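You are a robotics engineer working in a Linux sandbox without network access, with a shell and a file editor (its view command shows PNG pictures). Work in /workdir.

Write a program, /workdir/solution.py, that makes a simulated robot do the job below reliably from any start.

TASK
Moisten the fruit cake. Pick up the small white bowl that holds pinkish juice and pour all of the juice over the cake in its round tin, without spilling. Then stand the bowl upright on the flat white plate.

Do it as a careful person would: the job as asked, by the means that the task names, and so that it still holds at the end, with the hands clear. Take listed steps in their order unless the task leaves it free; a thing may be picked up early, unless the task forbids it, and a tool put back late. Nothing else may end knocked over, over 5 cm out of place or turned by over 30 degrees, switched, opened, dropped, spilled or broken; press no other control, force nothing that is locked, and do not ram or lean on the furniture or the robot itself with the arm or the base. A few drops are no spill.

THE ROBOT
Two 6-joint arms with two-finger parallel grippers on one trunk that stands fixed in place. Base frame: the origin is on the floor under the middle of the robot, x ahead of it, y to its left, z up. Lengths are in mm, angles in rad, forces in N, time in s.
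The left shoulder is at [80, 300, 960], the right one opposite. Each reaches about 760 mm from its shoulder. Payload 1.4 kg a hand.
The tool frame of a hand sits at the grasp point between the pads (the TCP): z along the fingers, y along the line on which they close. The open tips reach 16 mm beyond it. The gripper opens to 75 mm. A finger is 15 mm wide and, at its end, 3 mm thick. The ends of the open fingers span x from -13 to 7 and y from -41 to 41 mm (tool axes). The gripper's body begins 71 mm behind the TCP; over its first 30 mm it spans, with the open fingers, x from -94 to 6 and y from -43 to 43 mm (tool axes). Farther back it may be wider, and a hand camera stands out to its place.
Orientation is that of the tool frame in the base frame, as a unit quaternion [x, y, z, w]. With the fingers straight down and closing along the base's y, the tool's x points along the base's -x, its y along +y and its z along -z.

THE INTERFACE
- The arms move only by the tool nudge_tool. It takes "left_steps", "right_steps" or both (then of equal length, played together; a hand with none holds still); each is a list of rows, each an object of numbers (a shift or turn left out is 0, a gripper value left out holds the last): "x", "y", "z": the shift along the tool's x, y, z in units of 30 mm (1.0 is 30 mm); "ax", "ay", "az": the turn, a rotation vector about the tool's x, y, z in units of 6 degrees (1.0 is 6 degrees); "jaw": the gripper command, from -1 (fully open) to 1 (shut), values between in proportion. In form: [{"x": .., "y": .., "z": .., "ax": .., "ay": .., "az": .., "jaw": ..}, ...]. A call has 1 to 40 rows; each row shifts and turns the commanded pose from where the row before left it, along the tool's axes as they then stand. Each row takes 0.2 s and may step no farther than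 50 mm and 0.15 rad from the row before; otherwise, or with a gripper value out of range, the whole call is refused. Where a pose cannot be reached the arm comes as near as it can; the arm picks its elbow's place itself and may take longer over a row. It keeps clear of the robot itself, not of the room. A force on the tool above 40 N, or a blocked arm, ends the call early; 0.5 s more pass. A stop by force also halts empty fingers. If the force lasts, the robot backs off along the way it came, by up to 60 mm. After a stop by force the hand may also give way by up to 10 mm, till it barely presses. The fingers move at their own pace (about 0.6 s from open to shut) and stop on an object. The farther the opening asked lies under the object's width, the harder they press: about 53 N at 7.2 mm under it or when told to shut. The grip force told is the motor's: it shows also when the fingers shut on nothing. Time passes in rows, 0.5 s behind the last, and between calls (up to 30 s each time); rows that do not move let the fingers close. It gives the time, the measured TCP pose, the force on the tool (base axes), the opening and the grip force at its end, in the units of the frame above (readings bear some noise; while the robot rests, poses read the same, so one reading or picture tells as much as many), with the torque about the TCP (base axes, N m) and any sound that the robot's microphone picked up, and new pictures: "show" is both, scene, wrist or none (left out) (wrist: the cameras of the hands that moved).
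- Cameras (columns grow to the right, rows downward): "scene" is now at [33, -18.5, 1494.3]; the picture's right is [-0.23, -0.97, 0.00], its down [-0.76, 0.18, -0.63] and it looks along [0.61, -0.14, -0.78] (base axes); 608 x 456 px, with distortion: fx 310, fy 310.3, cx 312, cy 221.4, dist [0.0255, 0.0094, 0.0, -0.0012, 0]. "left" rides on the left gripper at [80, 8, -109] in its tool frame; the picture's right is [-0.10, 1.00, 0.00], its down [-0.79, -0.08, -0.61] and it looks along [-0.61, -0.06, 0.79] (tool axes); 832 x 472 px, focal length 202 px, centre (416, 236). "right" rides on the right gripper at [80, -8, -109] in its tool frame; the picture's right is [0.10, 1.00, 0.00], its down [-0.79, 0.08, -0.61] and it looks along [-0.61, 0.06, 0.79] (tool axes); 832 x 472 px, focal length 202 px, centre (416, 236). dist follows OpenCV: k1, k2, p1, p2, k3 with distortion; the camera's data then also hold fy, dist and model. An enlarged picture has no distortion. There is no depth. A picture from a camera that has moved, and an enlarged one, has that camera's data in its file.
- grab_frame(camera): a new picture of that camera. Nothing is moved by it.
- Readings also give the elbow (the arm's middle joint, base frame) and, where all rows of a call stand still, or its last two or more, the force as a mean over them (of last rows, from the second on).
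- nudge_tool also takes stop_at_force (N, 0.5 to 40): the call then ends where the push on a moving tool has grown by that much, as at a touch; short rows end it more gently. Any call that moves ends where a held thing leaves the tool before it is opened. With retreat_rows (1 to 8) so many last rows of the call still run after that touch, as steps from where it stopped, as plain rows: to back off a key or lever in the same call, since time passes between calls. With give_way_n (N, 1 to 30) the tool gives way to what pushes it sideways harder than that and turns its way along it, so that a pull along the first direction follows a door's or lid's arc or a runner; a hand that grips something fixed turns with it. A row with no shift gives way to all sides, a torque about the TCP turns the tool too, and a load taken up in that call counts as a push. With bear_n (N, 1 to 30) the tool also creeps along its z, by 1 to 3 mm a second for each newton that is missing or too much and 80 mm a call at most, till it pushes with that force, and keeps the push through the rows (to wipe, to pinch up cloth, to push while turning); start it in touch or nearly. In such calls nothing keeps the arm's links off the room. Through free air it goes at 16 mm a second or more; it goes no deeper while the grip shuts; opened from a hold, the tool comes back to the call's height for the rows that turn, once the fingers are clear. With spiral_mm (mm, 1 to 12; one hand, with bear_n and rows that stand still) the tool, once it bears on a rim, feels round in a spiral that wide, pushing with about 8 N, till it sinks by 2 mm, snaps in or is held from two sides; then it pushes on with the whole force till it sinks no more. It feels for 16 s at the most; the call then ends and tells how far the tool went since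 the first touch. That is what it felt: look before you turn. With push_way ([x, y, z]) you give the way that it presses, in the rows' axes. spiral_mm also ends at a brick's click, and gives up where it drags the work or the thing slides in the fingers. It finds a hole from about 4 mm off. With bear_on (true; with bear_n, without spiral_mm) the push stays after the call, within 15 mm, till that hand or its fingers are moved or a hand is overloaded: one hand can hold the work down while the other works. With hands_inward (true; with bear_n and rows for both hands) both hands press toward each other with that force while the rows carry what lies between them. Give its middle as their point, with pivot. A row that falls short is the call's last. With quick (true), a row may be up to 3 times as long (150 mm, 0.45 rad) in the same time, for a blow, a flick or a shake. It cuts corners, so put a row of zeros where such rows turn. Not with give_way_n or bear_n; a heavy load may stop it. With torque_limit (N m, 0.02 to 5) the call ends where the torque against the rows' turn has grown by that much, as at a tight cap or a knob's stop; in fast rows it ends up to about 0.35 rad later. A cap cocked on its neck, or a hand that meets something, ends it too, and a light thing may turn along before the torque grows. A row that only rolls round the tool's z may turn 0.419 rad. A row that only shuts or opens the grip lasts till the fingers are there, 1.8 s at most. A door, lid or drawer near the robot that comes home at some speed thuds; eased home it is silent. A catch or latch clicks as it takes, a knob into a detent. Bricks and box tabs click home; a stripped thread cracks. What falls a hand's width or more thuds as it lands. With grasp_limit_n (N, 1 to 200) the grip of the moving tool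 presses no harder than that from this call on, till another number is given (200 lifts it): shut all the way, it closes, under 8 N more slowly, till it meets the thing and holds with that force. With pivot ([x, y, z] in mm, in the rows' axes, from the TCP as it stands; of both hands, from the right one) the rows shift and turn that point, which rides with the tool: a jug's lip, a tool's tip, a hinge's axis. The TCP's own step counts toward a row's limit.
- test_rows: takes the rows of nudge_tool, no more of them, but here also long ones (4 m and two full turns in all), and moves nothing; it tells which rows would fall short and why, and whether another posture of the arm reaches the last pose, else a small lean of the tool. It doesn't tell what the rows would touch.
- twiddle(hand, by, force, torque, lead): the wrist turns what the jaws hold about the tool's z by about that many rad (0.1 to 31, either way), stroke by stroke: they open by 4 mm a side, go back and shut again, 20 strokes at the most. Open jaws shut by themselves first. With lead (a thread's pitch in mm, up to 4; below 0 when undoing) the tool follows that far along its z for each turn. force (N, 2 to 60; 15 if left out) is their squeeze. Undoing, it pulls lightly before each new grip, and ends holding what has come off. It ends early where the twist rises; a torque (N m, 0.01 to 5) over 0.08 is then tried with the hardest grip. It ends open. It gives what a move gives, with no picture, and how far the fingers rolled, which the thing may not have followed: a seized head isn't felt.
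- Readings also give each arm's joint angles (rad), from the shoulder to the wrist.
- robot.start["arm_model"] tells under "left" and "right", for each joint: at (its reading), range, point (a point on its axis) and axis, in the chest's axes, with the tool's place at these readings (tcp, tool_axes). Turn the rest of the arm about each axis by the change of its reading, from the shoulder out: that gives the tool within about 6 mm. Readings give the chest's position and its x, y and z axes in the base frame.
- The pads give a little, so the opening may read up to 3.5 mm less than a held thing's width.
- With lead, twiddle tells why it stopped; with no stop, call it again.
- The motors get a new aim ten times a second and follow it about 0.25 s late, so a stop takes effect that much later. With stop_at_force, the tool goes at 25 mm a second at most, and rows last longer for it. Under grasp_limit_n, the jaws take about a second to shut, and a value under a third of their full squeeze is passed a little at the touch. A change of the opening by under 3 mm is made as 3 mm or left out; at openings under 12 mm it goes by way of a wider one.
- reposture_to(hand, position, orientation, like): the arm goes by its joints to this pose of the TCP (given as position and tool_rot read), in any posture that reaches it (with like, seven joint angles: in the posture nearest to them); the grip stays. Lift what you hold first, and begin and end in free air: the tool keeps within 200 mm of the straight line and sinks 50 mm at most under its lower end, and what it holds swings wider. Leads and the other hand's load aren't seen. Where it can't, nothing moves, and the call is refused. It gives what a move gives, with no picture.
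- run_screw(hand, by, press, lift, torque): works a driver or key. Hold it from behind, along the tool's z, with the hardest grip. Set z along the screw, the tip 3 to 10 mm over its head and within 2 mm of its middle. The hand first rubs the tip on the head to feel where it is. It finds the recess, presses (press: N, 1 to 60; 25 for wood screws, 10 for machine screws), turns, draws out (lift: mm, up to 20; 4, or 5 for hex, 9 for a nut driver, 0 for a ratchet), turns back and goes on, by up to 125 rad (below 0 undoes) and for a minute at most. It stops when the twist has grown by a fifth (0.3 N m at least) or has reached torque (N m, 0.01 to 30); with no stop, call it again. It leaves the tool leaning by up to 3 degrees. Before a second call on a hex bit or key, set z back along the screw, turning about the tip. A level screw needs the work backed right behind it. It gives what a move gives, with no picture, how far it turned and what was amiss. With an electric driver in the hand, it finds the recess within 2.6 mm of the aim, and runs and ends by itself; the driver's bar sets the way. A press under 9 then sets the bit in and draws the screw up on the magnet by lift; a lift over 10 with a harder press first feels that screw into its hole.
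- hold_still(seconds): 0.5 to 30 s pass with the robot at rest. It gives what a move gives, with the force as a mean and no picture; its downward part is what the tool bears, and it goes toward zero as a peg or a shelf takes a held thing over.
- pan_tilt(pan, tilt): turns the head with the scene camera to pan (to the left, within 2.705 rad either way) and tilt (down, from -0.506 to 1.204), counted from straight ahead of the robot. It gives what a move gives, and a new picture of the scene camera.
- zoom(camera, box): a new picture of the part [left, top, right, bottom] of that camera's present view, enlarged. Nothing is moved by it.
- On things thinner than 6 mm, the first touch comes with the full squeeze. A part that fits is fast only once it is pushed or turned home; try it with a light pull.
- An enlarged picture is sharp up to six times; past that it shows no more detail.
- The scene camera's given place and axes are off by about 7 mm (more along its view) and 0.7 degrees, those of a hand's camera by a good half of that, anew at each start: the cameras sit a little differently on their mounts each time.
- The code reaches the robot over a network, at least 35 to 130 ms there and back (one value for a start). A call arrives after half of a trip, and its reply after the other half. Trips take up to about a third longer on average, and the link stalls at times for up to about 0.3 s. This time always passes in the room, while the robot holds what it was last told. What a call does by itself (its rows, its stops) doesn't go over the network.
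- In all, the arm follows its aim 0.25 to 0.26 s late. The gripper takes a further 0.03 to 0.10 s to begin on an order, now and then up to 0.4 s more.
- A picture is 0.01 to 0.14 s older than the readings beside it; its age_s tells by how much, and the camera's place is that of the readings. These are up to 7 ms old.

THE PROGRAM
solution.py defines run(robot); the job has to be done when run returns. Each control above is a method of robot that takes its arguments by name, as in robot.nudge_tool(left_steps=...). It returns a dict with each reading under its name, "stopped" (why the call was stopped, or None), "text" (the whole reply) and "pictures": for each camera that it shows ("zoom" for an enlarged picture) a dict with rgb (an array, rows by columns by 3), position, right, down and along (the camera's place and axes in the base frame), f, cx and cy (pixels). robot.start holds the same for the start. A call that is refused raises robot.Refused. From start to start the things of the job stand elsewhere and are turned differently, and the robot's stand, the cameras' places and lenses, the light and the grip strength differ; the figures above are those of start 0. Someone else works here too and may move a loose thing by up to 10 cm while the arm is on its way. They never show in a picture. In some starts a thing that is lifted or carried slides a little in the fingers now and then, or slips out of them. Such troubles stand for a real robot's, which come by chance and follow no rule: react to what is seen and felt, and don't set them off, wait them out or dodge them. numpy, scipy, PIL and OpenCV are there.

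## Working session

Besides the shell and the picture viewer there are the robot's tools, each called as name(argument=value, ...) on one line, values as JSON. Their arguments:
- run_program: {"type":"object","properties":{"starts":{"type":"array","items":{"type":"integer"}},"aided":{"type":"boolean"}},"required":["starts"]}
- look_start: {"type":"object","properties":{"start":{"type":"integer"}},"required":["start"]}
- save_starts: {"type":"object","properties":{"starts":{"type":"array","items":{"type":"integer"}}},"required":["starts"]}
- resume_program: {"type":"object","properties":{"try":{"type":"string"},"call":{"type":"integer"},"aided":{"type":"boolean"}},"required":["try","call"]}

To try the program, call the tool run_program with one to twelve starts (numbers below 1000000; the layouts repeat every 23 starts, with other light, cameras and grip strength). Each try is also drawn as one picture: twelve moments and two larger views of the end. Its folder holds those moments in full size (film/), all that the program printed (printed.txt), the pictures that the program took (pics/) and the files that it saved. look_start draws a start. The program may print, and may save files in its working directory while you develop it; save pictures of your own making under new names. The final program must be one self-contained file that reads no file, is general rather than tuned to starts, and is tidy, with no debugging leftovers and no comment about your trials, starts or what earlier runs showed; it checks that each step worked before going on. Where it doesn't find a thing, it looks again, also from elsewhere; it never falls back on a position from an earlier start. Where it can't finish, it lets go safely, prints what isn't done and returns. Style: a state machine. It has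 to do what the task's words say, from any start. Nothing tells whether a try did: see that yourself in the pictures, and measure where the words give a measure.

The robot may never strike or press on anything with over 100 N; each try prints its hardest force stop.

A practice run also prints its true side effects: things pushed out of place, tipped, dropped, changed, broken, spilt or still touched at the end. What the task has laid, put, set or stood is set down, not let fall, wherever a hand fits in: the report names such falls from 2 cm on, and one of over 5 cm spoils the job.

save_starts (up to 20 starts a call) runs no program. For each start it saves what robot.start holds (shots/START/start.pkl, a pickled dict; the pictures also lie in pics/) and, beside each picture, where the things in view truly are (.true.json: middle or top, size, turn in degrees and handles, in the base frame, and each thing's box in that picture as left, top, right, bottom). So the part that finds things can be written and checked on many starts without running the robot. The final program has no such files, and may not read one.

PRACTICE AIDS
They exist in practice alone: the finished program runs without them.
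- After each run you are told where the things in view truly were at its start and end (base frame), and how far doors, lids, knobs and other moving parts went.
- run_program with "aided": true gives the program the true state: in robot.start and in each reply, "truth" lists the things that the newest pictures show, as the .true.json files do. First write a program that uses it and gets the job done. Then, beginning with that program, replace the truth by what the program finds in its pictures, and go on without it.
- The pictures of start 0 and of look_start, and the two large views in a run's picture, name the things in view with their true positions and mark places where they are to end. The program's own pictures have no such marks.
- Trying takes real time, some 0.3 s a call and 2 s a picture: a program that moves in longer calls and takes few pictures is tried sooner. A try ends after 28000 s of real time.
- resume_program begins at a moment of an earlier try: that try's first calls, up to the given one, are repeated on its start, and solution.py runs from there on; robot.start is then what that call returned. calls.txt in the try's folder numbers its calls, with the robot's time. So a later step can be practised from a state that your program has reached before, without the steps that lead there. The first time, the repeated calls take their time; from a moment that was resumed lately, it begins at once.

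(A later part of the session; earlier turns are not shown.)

run_program(starts=[0])

```text
start 0: the program ran to its end; ended at 8 s after 12 calls; force stops 0; side effects: none; picture: runs/005_start0/film.png
truly, at the start (base frame, mm): small bowl middle [483.0, -22.0, 925.0], turned -94.0 degrees; cake tin middle [567.0, -279.0, 937.0], turned -58.0 degrees; plate top [427.0, 159.0, 906.0], turned 174.0 degrees; teaspoon middle [430.0, 399.0, 906.0], turned -90.0 degrees; side plate middle [427.0, 159.0, 910.0], turned 174.0 degrees; top drawer middle [532.0, 400.0, 779.0], slid to 0.0 (shut 0.0, open 475.0); fruit cake middle [568.0, -278.0, 930.0]; pastry brush middle [662.0, 105.0, 906.0], turned 4.0 degrees
truly, at the end (base frame, mm): small bowl middle [483.0, -22.0, 925.0], turned -94.0 degrees; cake tin middle [567.0, -279.0, 937.0], turned -58.0 degrees; plate top [427.0, 159.0, 906.0], turned 174.0 degrees; teaspoon middle [430.0, 399.0, 906.0], turned -90.0 degrees; side plate middle [427.0, 159.0, 910.0], turned 174.0 degrees; fruit cake middle [568.0, -278.0, 930.0]; top drawer middle [532.0, 400.0, 779.0], slid to 0.0 (shut 0.0, open 475.0); pastry brush middle [662.0, 105.0, 906.0], turned 4.0 degrees
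truly, parts that move: top drawer slides from 0 (shut) to 475 (open) mm: 0 at the start, 0 to 0 on the way, 0 at the end
it found no way there; nothing moved
time: 2.6
left_position: [312.4, 301.0, 1034.1]
left_tool_rot: [0.001, 1.0, 0.0, 0.018]
left_ft_force: [-0.5, 0.1, 0.9]
left_wrist_torque: [-0.01, -0.01, -0.02]
left_gripper_width: 75.1
left_gripper_force: 0.1
left_joint angles: [-0.003, 0.079, 0.0, 1.522, 1.503, 1.569, -0.005]
left_elbow: [101.1, 300.0, 1222.9]
right_position: [381.6, -73.9, 1151.1]
right_tool_rot: [-0.166, 0.687, 0.601, 0.374]
right_ft_force: [0.7, 0.2, 0.2]
right_wrist_torque: [-0.02, 0.02, -0.11]
right_gripper_width: 75.1
right_gripper_force: 0.0
right_joint angles: [0.194, -0.147, 0.0, 2.115, -0.401, 0.513, 0.782]
right_elbow: [42.0, -303.9, 1220.8]
chest position: [0.1, 0.0, 960.0]
chest axes: [[1.0, 0.0, 0.0], [0.0, 1.0, 0.0], [0.0, 0.0, 1.0]]
head pan, tilt: [-0.3, 0.902]
time: 5.2
left_position: [312.4, 301.1, 1034.1]
left_tool_rot: [0.001, 1.0, 0.0, 0.018]
left_ft_force: [0.6, 1.3, 1.0]
left_wrist_torque: [0.0, 0.0, -0.02]
left_gripper_width: 75.1
left_gripper_force: 0.1
left_joint angles: [-0.003, 0.079, 0.0, 1.522, 1.503, 1.569, -0.005]
left_elbow: [101.1, 300.0, 1222.9]
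right_position: [380.4, -73.1, 1151.7]
right_tool_rot: [-0.604, 0.366, 0.165, 0.688]
right_ft_force: [3.5, 0.5, -0.9]
right_wrist_torque: [0.04, -0.05, -0.01]
right_gripper_width: 26.3
right_gripper_force: 0.1
right_joint angles: [0.314, -0.36, 0.0, 2.269, -0.342, 0.625, -0.789]
right_elbow: [-9.1, -322.0, 1207.1]
chest position: [0.1, 0.0, 960.0]
chest axes: [[1.0, 0.0, 0.0], [0.0, 1.0, 0.0], [0.0, 0.0, 1.0]]
head pan, tilt: [-0.3, 0.902]
it found no way there; nothing moved
```

```bash
cd /workdir/runs/005_start0/pics; ls; python3 -c "
from PIL import Image; import glob
f=sorted(glob.glob('*zoom.png'))
im=Image.new('RGB',(1216,912))
for i,n in enumerate(f): im.paste(Image.open(n).point(lambda v:255*(v/255)**.6),(608*(i%2),456*(i//2)))
im.save('/workdir/tmp/o.png')"
```

```text
000_left.json
000_left.png
000_right.json
000_right.png
000_scene.json
000_scene.png
001_scene.json
001_scene.png
004_zoom.json
004_zoom.png
006_zoom.json
006_zoom.png
010_zoom.json
010_zoom.png
012_zoom.json
012_zoom.png
```

View /workdir/tmp/o.png

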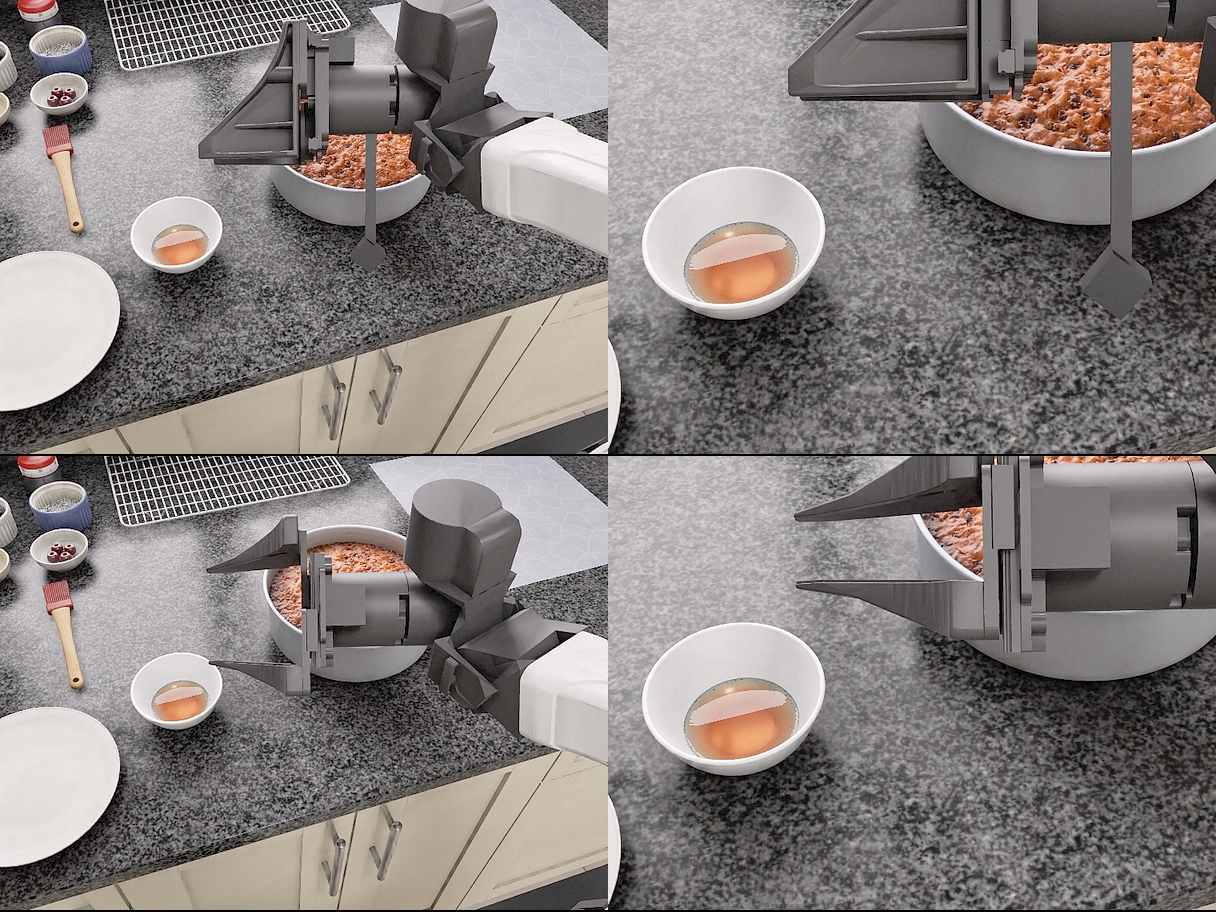

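```bash
cd /workdir; cat > tmp/reach.py <<'E'
import numpy as np, json, pickle
from scipy.spatial.transform import Rotation as Ro
def ik(side,p,R):
    """side +1 left; p (...,3), R (...,3,3); returns margins"""
    W=p-44*R[...,0]-166.3*R[...,2]-np.array([60,300*side,960])
    yaw=np.arctan2(W[...,1],W[...,0]);c,s=np.cos(yaw),np.sin(yaw)
    def loc(v): return c*v[...,0]+s*v[...,1],-s*v[...,0]+c*v[...,1],v[...,2]
    zx,zy,zz=loc(R[...,2]);yx,yy,yz=loc(R[...,1])
    s5=np.arcsin(np.clip(zy,-1,1));P=np.arctan2(-zz,zx)
    a=np.hypot(W[...,0],W[...,1])-20-74*np.cos(P);b=W[...,2]+74*np.sin(P)
    d=np.hypot(a,b);L1,L2=264,252.24
    el=np.arccos(np.clip((d*d-L1*L1-L2*L2)/(2*L1*L2),-1,1))
    q2=np.arctan2(a,b)-np.arctan2(L2*np.sin(el),L1+L2*np.cos(el))
    q3=el+0.2402;q4=P-q2-q3+np.pi/2
    roll=np.arctan2(yx*np.sin(P)+yz*np.cos(P),-yx*np.sin(s5)*np.cos(P)+yy*np.cos(s5)+yz*np.sin(s5)*np.sin(P))
    return np.stack([yaw,q2,q3,q4,s5,roll],-1),d
def grasp(beta,hand_side,phi=np.radians(21),depth=8):
    # bowl frame: rim centre, grasp at +x rim
    er=np.array([1.,0,0]);ez=np.array([0,0,1.]);w=-np.cos(phi)*ez-np.sin(phi)*er;n=np.cos(phi)*er-np.sin(phi)*ez
    y=n*hand_side;x0=np.cross(y,w)
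    z=np.cos(beta)*w-np.sin(beta)*x0
    return 52*er+depth*w,np.c_[np.cross(y,z),y,z]
if __name__=='__main__':
  s=pickle.load(open('shots/0/start.pkl','rb'))
  for h,sd in(('left',1),('right',-1)):
    print(ik(sd,np.array(s[h+'_position']),Ro.from_quat(s[h+'_tool_rot']).as_matrix()),s[h+'_joint angles'])
  yaws=np.radians(np.arange(0,360,3));Rz=Ro.from_rotvec(yaws[:,None]*[0,0,1]).as_matrix()
  for hs in(1,-1):
   for beta in range(-30,80,10):
    g,G=grasp(np.radians(beta),hs); out=[]
    for r in range(300,800,5):
        p=np.array([60+r,-300,949])+Rz@g;R=Rz@G
        q,d=ik(-1,p,R)
        ok=(d<511)&(abs(q[:,3])<1.47)&(abs(q[:,4])<1.45)&(abs(q[:,5])<2)&(q[:,2]<3)
        if ok.any():out.append(r)
    print(hs,beta,out[0],out[-1],'cam z',(949+g+G@[80,-8,-109])[2].round(),(949+g+G@[80,8,-109])[2].round())
  for i in range(23):
    T={t['name']:t for t in json.load(open(f'shots/{i}/pics/000_scene.true.json'))['things']}
    print(i,[[int(np.hypot(T[n]['centre'][0]-60,T[n]['centre'][1]-y)) for n in('small bowl','cake tin','side plate')] for y in(300,-300)])
E
python3 tmp/reach.py
```

```text
(array([ 2.81794409e-03,  7.94117927e-02,  1.52126882e+00,  1.50491620e+00,
       -1.37401055e-04,  4.81547022e-03]), np.float64(413.9687605986384)) [-0.003, 0.079, 0.0, 1.522, 1.503, 1.569, -0.005]
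(array([-0.63278087,  0.02293316,  1.58301086,  1.52975081, -0.00807554,
       -0.62880469]), np.float64(404.2553496024052)) [-0.632, 0.023, 0.0, 1.583, 1.529, 1.58, -0.627]
1 -30 300 680 cam z 1070.0 1064.0
1 -20 300 660 cam z 1066.0 1060.0
1 -10 300 645 cam z 1058.0 1052.0
1 0 300 625 cam z 1046.0 1040.0
1 10 300 620 cam z 1032.0 1026.0
1 20 300 625 cam z 1014.0 1009.0
1 30 300 645 cam z 995.0 989.0
1 40 300 670 cam z 974.0 969.0
1 50 300 700 cam z 953.0 947.0
1 60 300 730 cam z 931.0 925.0
1 70 300 755 cam z 909.0 903.0
-1 -30 300 680 cam z 1064.0 1070.0
-1 -20 300 660 cam z 1060.0 1066.0
-1 -10 300 645 cam z 1052.0 1058.0
-1 0 300 625 cam z 1040.0 1046.0
-1 10 300 620 cam z 1026.0 1032.0
-1 20 300 625 cam z 1009.0 1014.0
-1 30 300 645 cam z 989.0 995.0
-1 40 300 670 cam z 969.0 974.0
-1 50 300 700 cam z 947.0 953.0
-1 60 300 730 cam z 925.0 931.0
-1 70 300 755 cam z 903.0 909.0
0 [[531, 769, 393], [506, 507, 587]]
1 [[702, 749, 456], [687, 476, 528]]
2 [[646, 632, 399], [697, 399, 661]]
3 [[506, 645, 359], [495, 352, 598]]
4 [[574, 736, 386], [542, 474, 586]]
5 [[636, 836, 425], [659, 641, 691]]
6 [[507, 626, 490], [638, 492, 774]]
7 [[523, 758, 368], [499, 451, 589]]
8 [[667, 760, 361], [661, 513, 587]]
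9 [[656, 724, 414], [703, 577, 715]]
10 [[606, 764, 347], [587, 530, 599]]
11 [[492, 663, 363], [504, 339, 621]]
12 [[647, 725, 414], [702, 549, 576]]
13 [[546, 797, 410], [541, 604, 624]]
14 [[735, 759, 453], [765, 529, 692]]
15 [[667, 754, 470], [717, 578, 748]]
16 [[557, 720, 391], [498, 420, 605]]
17 [[525, 708, 359], [524, 432, 605]]
18 [[521, 664, 343], [531, 337, 625]]
19 [[625, 732, 357], [679, 543, 589]]
20 [[720, 666, 435], [738, 455, 664]]
21 [[547, 653, 402], [568, 451, 634]]
22 [[649, 708, 371], [665, 439, 654]]
```

```bash
mkdir -p /workdir/src; cd /workdir/src; cat > a_head.py <<'E'
"""Pour the juice of the small bowl over the fruit cake, then stand the bowl on the plate.

The bowl is wider than the jaws, so it is pinched by its wall. A planner picks the hand, the
grip and the turn of the bowl from the arms' kinematics. Where no single grip serves from the
bowl over the cake to the plate, the bowl is stood on a bare spot of the counter and taken anew.
Lengths are in mm, angles in rad, poses are 4 x 4 matrices in the base frame.
"""
from dataclasses import dataclass, field

import cv2
import numpy as np
from scipy.optimize import least_squares
from scipy.spatial.transform import Rotation

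rad = np.radians
UP = np.array([0.0, 0.0, 1.0])

# The things. A bowl's frame sits in the middle of its rim, with the grip on its +x side.
COUNTER = 900.0
BOWL_RADIUS, BOWL_HEIGHT, BOWL_WALL, BOWL_FLARE = 52.0, 47.5, 3.2, rad(20)
BOWL_OUTLINE = ((54.0, 0.0), (49.5, -11.0), (44.0, -23.0), (35.0, -35.0), (23.0, -47.5))
TIN_RADIUS, TIN_TOP, CAKE_TOP = 121.0, COUNTER + 75.0, COUNTER + 62.0
PLATE_RADIUS, PLATE_TOP, PLATE_WELL = 99.5, COUNTER + 20.0, COUNTER + 6.0

# The arms. Joint angles are counted alike for both arms, as for the right one.
SIDE = {"left": 1.0, "right": -1.0}
SHOULDER = {hand: np.array([60.0, 300.0 * side, 960.0]) for hand, side in SIDE.items()}
SHOULDER_OFFSET, UPPER_ARM, FOREARM, FOREARM_BEND, WRIST = 20.0, 264.0, 252.24, 0.2402, 74.0
WRIST_TO_TCP = np.array([44.0, 0.0, 166.3])
JOINT_LOW = np.array([-2.5, -1.535, 0.035, -1.535, -1.535, -2.059])
JOINT_HIGH = np.array([2.5, 2.059, 3.054, 1.535, 1.535, 2.059])
FULL_OPENING = 75.0
E
cat > b_geom.py <<'E'


# ---------------------------------------------------------------- poses and kinematics

def unit(vector):
    return vector / np.linalg.norm(vector, axis=-1, keepdims=True)


def turn(axis, angle):
    """Rotation matrices about an axis, for an angle or an array of angles."""
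    vectors = np.asarray(angle, float)[..., None] * np.asarray(axis, float)
    matrices = Rotation.from_rotvec(vectors.reshape(-1, 3)).as_matrix()
    return matrices.reshape(vectors.shape[:-1] + (3, 3))


def pose(position, rotation=np.eye(3)):
    position, rotation = np.asarray(position, float), np.asarray(rotation, float)
    result = np.zeros(np.broadcast_shapes(position.shape[:-1], rotation.shape[:-2]) + (4, 4))
    result[..., :3, :3], result[..., :3, 3], result[..., 3, 3] = rotation, position, 1.0
    return result


def shifted(poses, shift):
    return pose(poses[..., :3, 3] + shift, poses[..., :3, :3])


def carried(poses, points):
    """Points (n, 3) that ride on the poses, in the poses' parent frame."""
    return points @ np.swapaxes(poses[..., :3, :3], -1, -2) + poses[..., None, :3, 3]


def righting(normal):
    """The smallest rotation that turns a direction upright."""
    axis = np.cross(normal, UP)
    size = np.linalg.norm(axis)
    return turn(axis / size, np.arctan2(size, normal[2])) if size > 1e-9 else np.eye(3)


def tilt_of(normal):
    return np.arccos(np.clip(normal[2], -1.0, 1.0))


def wrapped(angle):
    return (angle + np.pi) % (2 * np.pi) - np.pi


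def bearing(hand, point):
    offset = np.asarray(point)[..., :2] - SHOULDER[hand][:2]
    return np.arctan2(offset[..., 1], offset[..., 0])


def joints_for(hand, tools):
    """Joint angles for tool poses, and how far the arm could stretch beyond each."""
    wrist = tools[..., :3, 3] - tools[..., :3, :3] @ WRIST_TO_TCP - SHOULDER[hand]
    swing = np.arctan2(wrist[..., 1], wrist[..., 0])
    cos, sin = np.cos(swing), np.sin(swing)

    def in_arm_plane(v):
        return cos * v[..., 0] + sin * v[..., 1], cos * v[..., 1] - sin * v[..., 0], v[..., 2]

    zx, zy, zz = in_arm_plane(tools[..., :3, 2])
    yx, yy, yz = in_arm_plane(tools[..., :3, 1])
    aside, pitch = np.arcsin(np.clip(zy, -1, 1)), np.arctan2(-zz, zx)
    ahead = np.hypot(wrist[..., 0], wrist[..., 1]) - SHOULDER_OFFSET - WRIST * np.cos(pitch)
    above = wrist[..., 2] + WRIST * np.sin(pitch)
    span = np.hypot(ahead, above)
    bend = np.arccos(np.clip((span**2 - UPPER_ARM**2 - FOREARM**2) / (2 * UPPER_ARM * FOREARM),
                             -1, 1))
    shoulder = np.arctan2(ahead, above) - np.arctan2(FOREARM * np.sin(bend),
                                                     UPPER_ARM + FOREARM * np.cos(bend))
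    elbow = bend + FOREARM_BEND
    roll = np.arctan2(yx * np.sin(pitch) + yz * np.cos(pitch),
                      (yz * np.sin(pitch) - yx * np.cos(pitch)) * zy + yy * np.cos(aside))
    joints = np.stack([swing, shoulder, elbow, pitch - shoulder - elbow + np.pi / 2, aside, roll], -1)
    return joints, UPPER_ARM + FOREARM - span


def tool_for(hand, joints):
    """Tool poses for joint angles."""
    swing, shoulder, elbow, flex, aside, roll = np.moveaxis(np.asarray(joints, float), -1, 0)
    forearm, pitch = shoulder + elbow - FOREARM_BEND, shoulder + elbow + flex - np.pi / 2
    ahead = (SHOULDER_OFFSET + UPPER_ARM * np.sin(shoulder) + FOREARM * np.sin(forearm)
             + WRIST * np.cos(pitch))
    above = UPPER_ARM * np.cos(shoulder) + FOREARM * np.cos(forearm) - WRIST * np.sin(pitch)
    wrist = SHOULDER[hand] + np.stack([ahead * np.cos(swing), ahead * np.sin(swing), above], -1)
    rotation = (turn(UP, swing) @ turn([0, 1, 0], pitch) @ turn(UP, aside) @ turn([1, 0, 0], roll)
                @ turn([0, 1, 0], np.pi / 2))
    return pose(wrist + rotation @ WRIST_TO_TCP, rotation)
E
cat > c_plan.py <<'E'


# ---------------------------------------------------------------- planning

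GRIP_OPENING = 42.0
GRIP_LEANS = rad([25, 35, 42, 48, 53, 57, 60, 63])
TIP_DEPTH = 19.0
POUR_TILT = rad(102)
CARRY_HEIGHT = TIN_TOP + BOWL_HEIGHT + 25.0
YAWS = rad(np.arange(0.0, 360.0, 5.0))


@dataclass
class Layout:
    """Where the things stand; the bowl is given by the middle of its rim."""
    bowl: np.ndarray
    tin: np.ndarray
    plate: np.ndarray
    clutter: np.ndarray = field(default_factory=lambda: np.zeros((0, 2)))


def wall_grip(lean, inner_finger):
    """The tool in the bowl's frame: pads flat on the wall, leaning along it, camera below."""
    down_wall = np.array([-np.sin(BOWL_FLARE), 0.0, -np.cos(BOWL_FLARE)])
    y = inner_finger * np.array([-np.cos(BOWL_FLARE), 0.0, np.sin(BOWL_FLARE)])
    z = np.cos(lean) * down_wall - np.sin(lean) * np.cross(y, down_wall)
    depth = TIP_DEPTH - 10.0 * np.cos(lean) - 6.0 * np.sin(lean)
    return pose(np.array([BOWL_RADIUS, 0.0, 0.0]) + depth * down_wall, np.c_[np.cross(y, z), y, z])


def hand_balls(hand, opening):
    """Balls (x, y, z, radius) in the tool's frame that stand for the hand and its camera."""
    side, half = SIDE[hand], opening / 2
    balls = [(87, 9 * side, -118, 16), (45, 5 * side, -120, 8), (-44, 0, -115, 36),
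             (-44, 0, -166, 42)]
    for y in (-1, 1):
        balls += [(0, y * (half + 2), 6, 6), (0, y * (half + 5), -25, 7),
                  (-2, y * (half + 12), -62, 10), (-86, y * (half + 12), -62, 10),
                  (-8, y * 38, -84, 15), (-80, y * 38, -84, 15)]
    return np.array(balls, float)


BOWL_POINTS = np.array([(r * np.cos(a), r * np.sin(a), z, 0.0) for r, z in BOWL_OUTLINE
                        for a in rad(np.arange(0, 360, 30))])


def gap(poses, balls, layout, plate=True):
    """For each pose, the least distance of the balls from the counter, the tin and the plate."""
    points = carried(poses, balls[:, :3])
    least = points[..., 2] - COUNTER
    solids = [(layout.tin, TIN_RADIUS, TIN_TOP)] + [(layout.plate, PLATE_RADIUS, PLATE_TOP)] * plate
    for middle, radius, top in solids:
        beside = np.linalg.norm(points[..., :2] - middle[:2], axis=-1) - radius
        above = points[..., 2] - top
        least = np.minimum(least, np.hypot(np.maximum(beside, 0), np.maximum(above, 0))
                           + np.minimum(np.maximum(beside, above), 0))
    return (least - balls[:, 3]).min(-1)


def shortfall(value, least, ample):
    """A cost that is 0 from `ample` on, 1 at `least` and infinite below."""
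    return np.where(value < least, np.inf, np.clip((ample - value) / (ample - least), 0, 1) ** 2)


def arm_cost(hand, tools):
    joints, spare = joints_for(hand, tools)
    margin = np.minimum(joints - JOINT_LOW, JOINT_HIGH - joints)
    margin[..., 4] -= 0.25
    return 3 * shortfall(spare, 3.0, 30.0) + shortfall(margin.min(-1), 0.08, 0.35)


def hand_cost(hand, tools, layout, opening, least=5.0, plate=True):
    clear = gap(tools, hand_balls(hand, opening), layout, plate)
    return arm_cost(hand, tools) + 3 * shortfall(clear, least, least + 22.0)


def standing_costs(hand, grip, rim, layout, plate=True):
    """For each of YAWS, the cost of taking or leaving a bowl that stands with its rim there."""
    tools = pose(rim, turn(UP, YAWS)) @ grip
    return hand_cost(hand, tools, layout, GRIP_OPENING, plate=plate) + arm_cost(
        hand, shifted(tools, 12.0 * UP - 6.0 * unit((rim - SHOULDER[hand]) * [1, 1, 0])))


def pour_bowls(lip_point, lip, yaw, swing, tilts):
    """Bowl poses that tip over the rim at angle `lip`, which stays low over one point."""
    lip, yaw, swing, tilts = np.broadcast_arrays(lip, yaw, swing, tilts)
    rotation = turn(UP, yaw + swing * tilts / POUR_TILT + lip) @ turn([0, 1, 0], tilts) @ turn(UP, -lip)
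    spout = BOWL_RADIUS * np.stack([np.cos(lip), np.sin(lip), np.zeros_like(lip)], -1)
    spout = (rotation @ spout[..., None])[..., 0]
    radii, heights = np.array(BOWL_OUTLINE).T
    lowest = (heights * np.cos(tilts[..., None]) - radii * np.sin(tilts[..., None])).min(-1)
    position = lip_point - spout
    position[..., 2] = CARRY_HEIGHT - BOWL_HEIGHT - lowest
    return pose(position, rotation)


def best_pour(hand, grip, layout):
    """The cheapest way to empty the bowl over the cake: (cost, arguments of pour_bowls)."""
    lip, yaw, swing = (a.ravel() for a in np.meshgrid(
        rad([120, 150, 180, 210, 240]), YAWS[::3], rad([-60, -30, 0, 30, 60])))
    tilts = np.linspace(0, POUR_TILT, 7)
    nearer = unit((SHOULDER[hand] - layout.tin) * [1, 1, 0])
    best = (np.inf, None)
    for offset in (0.0, 18.0, 35.0):
        point = layout.tin + offset * nearer
        tools = pour_bowls(point, lip[:, None], yaw[:, None], swing[:, None], tilts) @ grip
        costs = (hand_cost(hand, tools, layout, BOWL_WALL, least=20.0).max(-1)
                 + 0.3 * swing**2 + 0.5 * (lip - np.pi) ** 2 + (offset / 30.0) ** 2)
        k = np.argmin(costs)
        if costs[k] < best[0]:
            best = (costs[k], (point, lip[k], yaw[k], swing[k]))
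    return best


def best_on_plate(hand, grip, layout):
    """The cheapest way to stand the bowl on the plate: (cost, pose of the bowl)."""
    nearer = unit((SHOULDER[hand] - layout.plate) * [1, 1, 0])
    best = (np.inf, None)
    for offset in (0.0, 8.0):
        rim = np.r_[layout.plate[:2], PLATE_WELL + BOWL_HEIGHT] + offset * nearer
        costs = standing_costs(hand, grip, rim, layout) + offset / 8.0
        k = np.argmin(costs)
        if costs[k] < best[0]:
            best = (costs[k], pose(rim, turn(UP, YAWS[k])))
    return best
E
cd ..; cat > tmp/t1.py <<'E'
import json,time,pickle
exec(''.join(open(f'src/{n}.py').read() for n in('a_head','b_geom','c_plan')))
q=np.array([.3,.4,1.2,.5,-.6,1.]);print(joints_for('left',tool_for('left',q)))
for i in range(23):
    T={t['name']:np.array(t.get('centre',t.get('top'))) for t in json.load(open(f'shots/{i}/pics/000_scene.true.json'))['things']}
    L=Layout(np.r_[T['small bowl'][:2],947.5],T['cake tin'],T['side plate'])
    t0=time.time()
    for hand in SIDE:
        rows=[]
        for inner in(1,-1):
            for lean in GRIP_LEANS:
                g=wall_grip(lean,inner)
                c=standing_costs(hand,g,L.bowl,L); 
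                if not np.isfinite(c.min()):continue
                po=best_pour(hand,g,L);pl=best_on_plate(hand,g,L)
                rows.append((c.min()+min(po[0],20)+min(pl[0],10),inner,round(np.degrees(lean)),round(c.min(),2),round(po[0],2),round(pl[0],2),None if po[1] is None else np.degrees(po[1][1:]).round().tolist()))
        rows.sort(key=lambda r:r[0])
        print(i,hand,[tuple(map(lambda v: float(v) if isinstance(v,np.floating) else v,r[1:])) for r in rows[:2]])
    print('   ',round(time.time()-t0,1))
E
python3 tmp/t1.py
```

```text
(array([ 0.3,  0.4,  1.2,  0.5, -0.6,  1. ]), np.float64(58.28171781270191))
0 left [(1, 53, 0.12, inf, 2.11, None), (1, 48, 0.13, inf, 2.12, None)]
0 right [(-1, 53, 0.12, 0.0, 2.11, [180.0, 90.0, 0.0]), (1, 53, 0.14, 0.0, 2.11, [180.0, 285.0, 0.0])]
    0.9
1 left [(1, 57, 0.71, inf, 2.11, None), (1, 60, 1.6, inf, 2.11, None)]
1 right [(-1, 53, 0.19, 0.0, 2.11, [180.0, 75.0, 0.0]), (1, 53, 0.22, 0.0, 2.11, [180.0, 285.0, 0.0])]
    0.4
2 left [(-1, 53, 0.14, 0.17, 2.11, [150.0, 75.0, 0.0]), (1, 53, 0.12, 0.53, 2.11, [210.0, 195.0, 0.0])]
2 right [(-1, 57, 0.47, 0.0, 2.11, [180.0, 75.0, 0.0]), (1, 57, 1.36, 0.0, 2.11, [180.0, 300.0, 0.0])]
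    0.5
3 left [(-1, 53, 0.14, 0.29, 2.11, [150.0, 75.0, -30.0]), (1, 53, 0.12, 0.5, 2.11, [210.0, 180.0, 0.0])]
3 right [(-1, 53, 0.12, 0.0, 2.11, [180.0, 75.0, 0.0]), (1, 48, 0.13, 0.0, 2.12, [180.0, 300.0, 0.0])]
    0.9
4 left [(1, 53, 0.12, inf, 2.11, None), (1, 48, 0.13, inf, 2.12, None)]
4 right [(-1, 53, 0.12, 0.0, 2.11, [180.0, 75.0, 0.0]), (1, 48, 0.13, 0.0, 2.12, [180.0, 285.0, 0.0])]
    0.9
5 left [(1, 53, 0.12, inf, 2.11, None), (1, 48, 0.13, inf, 2.12, None)]
5 right [(1, 53, 0.14, 0.15, 2.67, [210.0, 240.0, 0.0]), (-1, 57, 0.46, 0.59, 2.11, [150.0, 120.0, 0.0])]
    0.7
6 left [(-1, 53, 0.14, 0.14, 2.11, [150.0, 75.0, 0.0]), (-1, 48, 0.13, 0.39, 2.12, [150.0, 90.0, -30.0])]
6 right [(-1, 53, 0.12, 0.0, inf, [180.0, 105.0, 0.0]), (1, 48, 0.13, 0.0, inf, [180.0, 300.0, 0.0])]
    0.8
7 left [(1, 53, 0.12, inf, 2.11, None), (1, 48, 0.13, inf, 2.12, None)]
7 right [(-1, 53, 0.12, 0.0, 2.11, [180.0, 75.0, 0.0]), (1, 48, 0.13, 0.0, 2.12, [180.0, 285.0, 0.0])]
    0.9
8 left [(1, 53, 0.12, inf, 2.11, None), (1, 48, 0.13, inf, 2.12, None)]
8 right [(-1, 53, 0.12, 0.0, 2.11, [180.0, 90.0, 0.0]), (1, 53, 0.14, 0.0, 2.11, [180.0, 285.0, 0.0])]
    0.6
9 left [(1, 60, 1.6, 3.1, 2.11, [210.0, 195.0, 0.0]), (1, 53, 0.12, inf, 2.11, None)]
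9 right [(-1, 60, 2.23, 0.0, 3.24, [180.0, 105.0, 0.0]), (1, 57, 3.23, 0.0, 4.33, [180.0, 285.0, 0.0])]
    0.5
10 left [(1, 53, 0.12, inf, 2.11, None), (1, 48, 0.13, inf, 2.12, None)]
10 right [(-1, 53, 0.12, 0.0, 2.11, [180.0, 90.0, 0.0]), (1, 53, 0.14, 0.0, 2.11, [180.0, 285.0, 0.0])]
    0.9
11 left [(1, 53, 0.12, 0.65, 2.11, [210.0, 165.0, 30.0]), (-1, 53, 0.14, 0.64, 2.11, [150.0, 75.0, -30.0])]
11 right [(-1, 53, 0.12, 0.0, 2.11, [180.0, 75.0, 0.0]), (1, 48, 0.13, 0.0, 2.12, [180.0, 300.0, 0.0])]
    0.9
12 left [(1, 60, 1.6, 3.15, 2.11, [210.0, 180.0, 30.0]), (1, 53, 0.12, inf, 2.11, None)]
12 right [(-1, 57, 1.15, 0.0, 2.11, [180.0, 90.0, 0.0]), (1, 57, 1.59, 0.0, 2.11, [180.0, 285.0, 0.0])]
    0.6
13 left [(1, 53, 0.12, inf, 2.11, None), (1, 48, 0.13, inf, 2.12, None)]
13 right [(1, 53, 0.14, 0.21, 2.11, [210.0, 255.0, 0.0]), (1, 48, 0.13, 0.22, 2.12, [210.0, 240.0, 30.0])]
    0.9
14 left []
14 right []
    0.0
15 left [(1, 53, 0.12, inf, 2.11, None), (1, 48, 0.13, inf, 2.12, None)]
15 right [(-1, 60, 2.77, 0.0, inf, [180.0, 105.0, 0.0]), (-1, 57, 4.04, 0.0, inf, [180.0, 105.0, 0.0])]
    0.4
16 left [(1, 60, 1.6, 2.51, 2.11, [210.0, 180.0, 0.0]), (1, 57, 0.46, 4.14, 2.11, [210.0, 180.0, 0.0])]
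16 right [(-1, 53, 0.12, 0.0, 2.11, [180.0, 60.0, 0.0]), (1, 48, 0.13, 0.0, 2.12, [180.0, 285.0, 0.0])]
    0.9
17 left [(1, 57, 0.46, 2.24, 2.11, [210.0, 180.0, 0.0]), (1, 60, 1.6, 1.55, 2.11, [210.0, 180.0, 0.0])]
17 right [(-1, 53, 0.12, 0.0, 2.11, [180.0, 75.0, 0.0]), (1, 48, 0.13, 0.0, 2.12, [180.0, 300.0, 0.0])]
    0.9
18 left [(1, 53, 0.12, 0.67, 2.11, [210.0, 165.0, 30.0]), (-1, 53, 0.14, 0.67, 2.11, [150.0, 75.0, -30.0])]
18 right [(-1, 53, 0.12, 0.0, 2.11, [180.0, 75.0, 0.0]), (1, 48, 0.13, 0.0, 2.12, [180.0, 300.0, 0.0])]
    0.9
19 left [(1, 60, 1.6, 4.15, 2.11, [210.0, 180.0, 30.0]), (1, 53, 0.12, inf, 2.11, None)]
19 right [(1, 53, 0.14, 0.0, 2.11, [180.0, 285.0, 0.0]), (-1, 53, 0.12, 0.08, 2.11, [180.0, 105.0, -30.0])]
    0.7
20 left [(1, 60, 3.35, 0.84, 2.11, [210.0, 180.0, 0.0]), (1, 57, 4.79, 0.59, 2.11, [210.0, 195.0, 0.0])]
20 right []
    0.1
21 left [(-1, 53, 0.14, 0.5, 2.11, [150.0, 75.0, 0.0]), (1, 53, 0.12, 0.58, 2.11, [210.0, 180.0, 30.0])]
21 right [(-1, 53, 0.12, 0.0, 2.11, [180.0, 90.0, 0.0]), (1, 48, 0.13, 0.0, 2.12, [180.0, 300.0, 0.0])]
    0.9
22 left [(1, 57, 0.46, 2.3, 2.11, [210.0, 180.0, 0.0]), (1, 60, 1.6, 1.55, 2.11, [210.0, 180.0, 0.0])]
22 right [(-1, 53, 0.12, 0.0, 2.11, [180.0, 75.0, 0.0]), (1, 48, 0.13, 0.0, 2.12, [180.0, 300.0, 0.0])]
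    0.7
```

```bash
cd /workdir; cat > tmp/exp1.py <<'E'

import json
np.set_printoptions(precision=1,suppress=True,linewidth=200)
def between(a,b,n):
    w=Rotation.from_matrix(a[:3,:3].T@b[:3,:3]).as_rotvec(); s=np.arange(1,n+1)/n; s=s*s*(3-2*s)*.5+.5*s
    return pose(a[:3,3]+s[:,None]*(b[:3,3]-a[:3,3]),a[:3,:3]@turn(w,s))
class Arm:
    def __init__(s,robot,hand):
        s.robot=robot;s.hand=hand;s.take(robot.start);s.cmd=s.tool.copy()
    def take(s,r):
        s.r=r;s.tool=pose(r[s.hand+'_position'],Rotation.from_quat(r[s.hand+'_tool_rot']).as_matrix())
    def follow(s,tools,opening=None,tag='',**kw):
        rows=[];last=s.cmd
        for t in tools:
            d=np.linalg.inv(last)@t; last=t
            v=np.r_[d[:3,3]/30,Rotation.from_matrix(d[:3,:3]).as_rotvec()/rad(6)]
            rows.append(dict(zip(('x','y','z','ax','ay','az'),map(float,v))))
        if opening is not None: rows[0]['jaw']=1-2*opening/75
        for i in range(0,len(rows),40):
            r=s.robot.nudge_tool(**{s.hand+'_steps':rows[i:i+40]},**kw); s.take(r)
        s.cmd=last
        e=Rotation.from_matrix(s.tool[:3,:3]@last[:3,:3].T).as_rotvec()
        h=s.hand
        print(tag,'t',r['time'],'pos',s.tool[:3,3],'err',s.tool[:3,3]-last[:3,3],np.degrees(e),'w',r[h+'_gripper_width'],r[h+'_gripper_force'],'F',r[h+'_ft_force'],r.get(h+'_mean force'),r['stopped'],[ (k,v) for k,v in r.items() if k not in s.robot.start and 'joints allow' not in k and 'mean force' not in k])
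        for t in r.get('truth',[]):
            if t['name']=='small bowl': print('     bowl',t['centre'],t['tilt'],t['foot_top_z'],t['size'])
        if r['stopped'] or any('reach' in k for k in r): s.cmd=s.tool.copy()
        return r
    def line(s,t,step=15,turnstep=.08,**kw):
        n=int(max(np.linalg.norm(t[:3,3]-s.cmd[:3,3])/step,Rotation.from_matrix(s.cmd[:3,:3].T@t[:3,:3]).magnitude()/turnstep))+1
        return s.follow(between(s.cmd,t,n),**kw)
    def joint(s,t,**kw):
        a=joints_for(s.hand,s.cmd)[0];b=joints_for(s.hand,t)[0]
        n=int(max(np.abs(b-a).sum()/.12,np.linalg.norm(t[:3,3]-s.cmd[:3,3])/25))+1
        return s.follow(tool_for(s.hand,a+(b-a)*(np.arange(1,n+1)/n)[:,None]),**kw)
def zoom_at(robot,c,p,r):
    v=np.array([c['right'],c['down'],c['along']])@(p-c['position']);u=c['f']*v[:2]/v[2]+[c['cx'],c['cy']];h=c['f']*r/v[2]
    return robot.zoom(camera='scene',box=[float(x) for x in(u[0]-h*1.33,u[1]-h,u[0]+h*1.33,u[1]+h)])
def run(robot):
    T={t['name']:np.array(t.get('centre',t.get('top'))) for t in robot.start['truth']}
    L=Layout(np.r_[T['small bowl'][:2],947.5],T['cake tin'],T['side plate'])
    hand='right';a=Arm(robot,hand)
    c=robot.pan_tilt(pan=-.1,tilt=.85)['pictures']['scene']
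    g=wall_grip(rad(50),-1)
    cs=standing_costs(hand,g,L.bowl,L)+.01*wrapped(YAWS-bearing(hand,L.bowl)-rad(100))**2;yaw=YAWS[np.argmin(cs)]
    B=pose(L.bowl,turn(UP,yaw));G=B@g
    print(np.degrees(yaw),joints_for(hand,G))
    a.joint(shifted(G,[-40,-15,120]),tag='look',opening=42,show='both')
    a.follow([a.cmd]*3,tag='still')
    robot.zoom(camera=hand,box=[216,0,616,236])
    a.line(shifted(G,[-20,-8,50]),tag='look2',show='wrist')
    a.line(shifted(G,[0,0,0]),step=8,tag='at',show='wrist')
    a.line(shifted(a.cmd,G[:3,3]-a.tool[:3,3]),tag='fix')
    zoom_at(robot,c,L.bowl,100)
    a.follow([a.cmd]*6,opening=0,tag='shut',show='wrist',grasp_limit_n=60)
    zoom_at(robot,c,L.bowl,100)
    a.line(shifted(a.cmd,[0,0,30]),step=6,tag='lift',show='both')
    zoom_at(robot,c,L.bowl+[0,0,30],100)
    _,(pt,lip,y0,sw)=best_pour(hand,g,L)
    a.line(shifted(a.cmd,[0,0,70]),step=10,tag='lift2')
    a.line(pour_bowls(pt,lip,y0,sw,0.)@g,step=14,turnstep=.05,tag='carry',show='both')
    zoom_at(robot,c,L.tin+[0,0,80],140)
    last=0
    for th in (30,45,55,65,75,90,102):
        ts=rad(np.linspace(last,th,int((th-last)/2.5)+1)[1:]);last=th
        a.follow(pour_bowls(pt,lip,y0,sw,ts)@g,tag=f'pour{th}',show='wrist' if th in(55,102) else 'none')
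        zoom_at(robot,c,L.tin+[0,0,80],140)
    robot.hold_still(seconds=2)
    a.follow(pour_bowls(pt,lip,y0,sw,np.linspace(POUR_TILT,0,22))@g,tag='back',show='both')
    zoom_at(robot,c,L.tin+[0,0,80],140)
    P=pose(np.r_[L.plate[:2],PLATE_WELL+BOWL_HEIGHT],turn(UP,bearing(hand,L.plate)+rad(100)))@g
    a.line(shifted(P,[0,0,90]),step=20,tag='toplate')
    a.line(shifted(P,[0,0,25]),step=10,tag='above',show='both')
    zoom_at(robot,c,L.plate+[0,0,50],120)
    for i in range(9):
        a.line(shifted(a.cmd,[0,0,-4]),step=3,tag='down',show='scene' if i%2 else 'none')
    zoom_at(robot,c,L.plate+[0,0,50],120)
    a.follow([a.cmd]*4,opening=30,tag='open',show='both')
    a.line(shifted(a.cmd,-70*a.cmd[:3,2]+[0,0,30]),tag='away',show='both')
    zoom_at(robot,c,L.plate+[0,0,50],120)
E
cat src/a_head.py src/b_geom.py src/c_plan.py tmp/exp1.py > solution.py
```

```text
(no output)
```

run_program(starts=[0], aided=true)

```text
start 0: the program ran to its end; ended at 62 s after 48 calls; force stops 0; side effects: none; picture: runs/006_start0/film.png
truly, at the start (base frame, mm): small bowl middle [483.0, -22.0, 925.0], turned -94.0 degrees; cake tin middle [567.0, -279.0, 937.0], turned -58.0 degrees; plate top [427.0, 159.0, 906.0], turned 174.0 degrees; teaspoon middle [430.0, 399.0, 906.0], turned -90.0 degrees; side plate middle [427.0, 159.0, 910.0], turned 174.0 degrees; top drawer middle [532.0, 400.0, 779.0], slid to 0.0 (shut 0.0, open 475.0); fruit cake middle [568.0, -278.0, 930.0]; pastry brush middle [662.0, 105.0, 906.0], turned 4.0 degrees
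truly, at the end (base frame, mm): small bowl middle [423.0, 160.0, 931.0], turned -79.0 degrees; cake tin middle [567.0, -279.0, 937.0], turned -58.0 degrees; plate top [427.0, 159.0, 906.0], turned 174.0 degrees; side plate middle [427.0, 159.0, 910.0], turned 174.0 degrees; teaspoon middle [430.0, 399.0, 906.0], turned -90.0 degrees; pastry brush middle [662.0, 105.0, 906.0], turned 4.0 degrees; top drawer middle [532.0, 400.0, 779.0], slid to 0.0 (shut 0.0, open 475.0)
truly, parts that move: top drawer slides from 0 (shut) to 475 (open) mm: 0 at the start, 0 to 0 on the way, 0 at the end; left middle cupboard door turns from 0 (shut) to 108 (open) degrees: 0 at the start, 0 to 0 on the way, 0 at the end; second drawer slides from 0 (shut) to 475 (open) mm: 0 at the start, 0 to 0 on the way, 0 at the end
1023.0] 5 [992.0, 1054.0] [108.0, 106.0, 49.0]
toplate t 47.7 pos [ 382.1  178.1 1029.4] err [-1.7 -4.5 -6.6] [-0.5  1.1 -0.7] w 7.2 52.4 F [-5.3, -11.6, -6.6] None None []
     bowl [421.0, 149.0, 1009.0] 5 [977.0, 1040.0] [108.0, 106.0, 49.0]
above t 49.7 pos [382.1 178.5 967.1] err [-1.7 -4.1 -3.9] [-0.7  1.2 -0.7] w 7.2 53.0 F [-1.3, -1.1, 0.0] None None []
     bowl [421.0, 149.0, 946.0] 5 [914.0, 978.0] [108.0, 106.0, 49.0]
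down t 50.7 pos [381.9 178.9 964.5] err [-1.9 -3.7 -2.5] [-0.5  1.2 -0.6] w 7.2 53.3 F [0.7, 0.2, 1.1] None None []
     bowl [421.0, 149.0, 943.0] 5 [912.0, 975.0] [108.0, 106.0, 49.0]
down t 51.6 pos [381.6 178.8 961.5] err [-2.2 -3.8 -1.5] [-0.4  1.2 -0.7] w 7.2 52.9 F [-0.1, 1.4, 0.0] None None []
     bowl [421.0, 149.0, 940.0] 6 [908.0, 972.0] [108.0, 106.0, 49.0]
down t 52.6 pos [381.9 179.  958.1] err [-1.9 -3.6 -0.9] [-0.5  1.1 -0.7] w 7.2 53.3 F [-2.2, -3.9, 0.3] None None []
     bowl [421.0, 149.0, 937.0] 6 [905.0, 969.0] [108.0, 106.0, 49.0]
down t 53.5 pos [381.6 179.5 954.5] err [-2.2 -3.1 -0.5] [-0.4  1.1 -0.6] w 7.2 53.5 F [-0.1, 1.2, 1.1] None None []
     bowl [422.0, 150.0, 933.0] 6 [902.0, 965.0] [108.0, 106.0, 49.0]
down t 54.5 pos [382.8 181.2 954.1] err [-1.  -1.4  3.1] [ 0.   0.7 -0.6] w 7.2 53.1 F [0.4, 0.7, 1.7] None None []
     bowl [423.0, 152.0, 933.0] 6 [901.0, 965.0] [108.0, 106.0, 49.0]
down t 55.5 pos [383.7 182.4 953.8] err [-0.1 -0.2  6.8] [ 0.5  0.3 -0.5] w 7.2 52.7 F [2.2, 2.3, 3.0] None None []
     bowl [424.0, 153.0, 933.0] 6 [901.0, 965.0] [108.0, 106.0, 49.0]
down t 56.4 pos [385.  184.1 954. ] err [ 1.2  1.5 11. ] [ 1.1 -0.3 -0.5] w 7.2 53.4 F [1.3, 2.3, 2.8] None None []
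     bowl [426.0, 155.0, 933.0] 6 [902.0, 964.0] [108.0, 106.0, 49.0]
down t 57.4 pos [385.9 185.1 953.4] err [ 2.1  2.5 14.4] [ 1.5 -0.7 -0.6] w 7.2 52.6 F [1.4, 1.0, 2.5] None None []
     bowl [427.0, 156.0, 933.0] 6 [902.0, 964.0] [108.0, 106.0, 49.0]
down t 58.3 pos [387.9 185.6 953.1] err [ 4.1  3.  18.1] [ 2.  -1.2 -0.6] w 7.2 52.7 F [-1.6, -3.0, 1.5] None None []
     bowl [428.0, 157.0, 933.0] 7 [902.0, 964.0] [108.0, 106.0, 49.0]
open t 60.3 pos [387.9 186.  954.3] err [ 4.1  3.4 19.3] [ 2.  -1.3 -0.5] w 30.2 0.0 F [1.2, 0.6, 0.9] [0.56, 0.87, 0.33] None []
     bowl [427.0, 161.0, 931.0] 0 [906.0, 956.0] [108.0, 106.0, 49.0]
away t 62.3 pos [ 347.   146.4 1005.1] err [ 2.5  3.5 -2.2] [0.3 0.1 0.3] w 30.2 0.0 F [2.7, 5.5, 1.7] None None []
     bowl [423.0, 160.0, 931.0] 0 [906.0, 956.0] [108.0, 106.0, 49.0]
```

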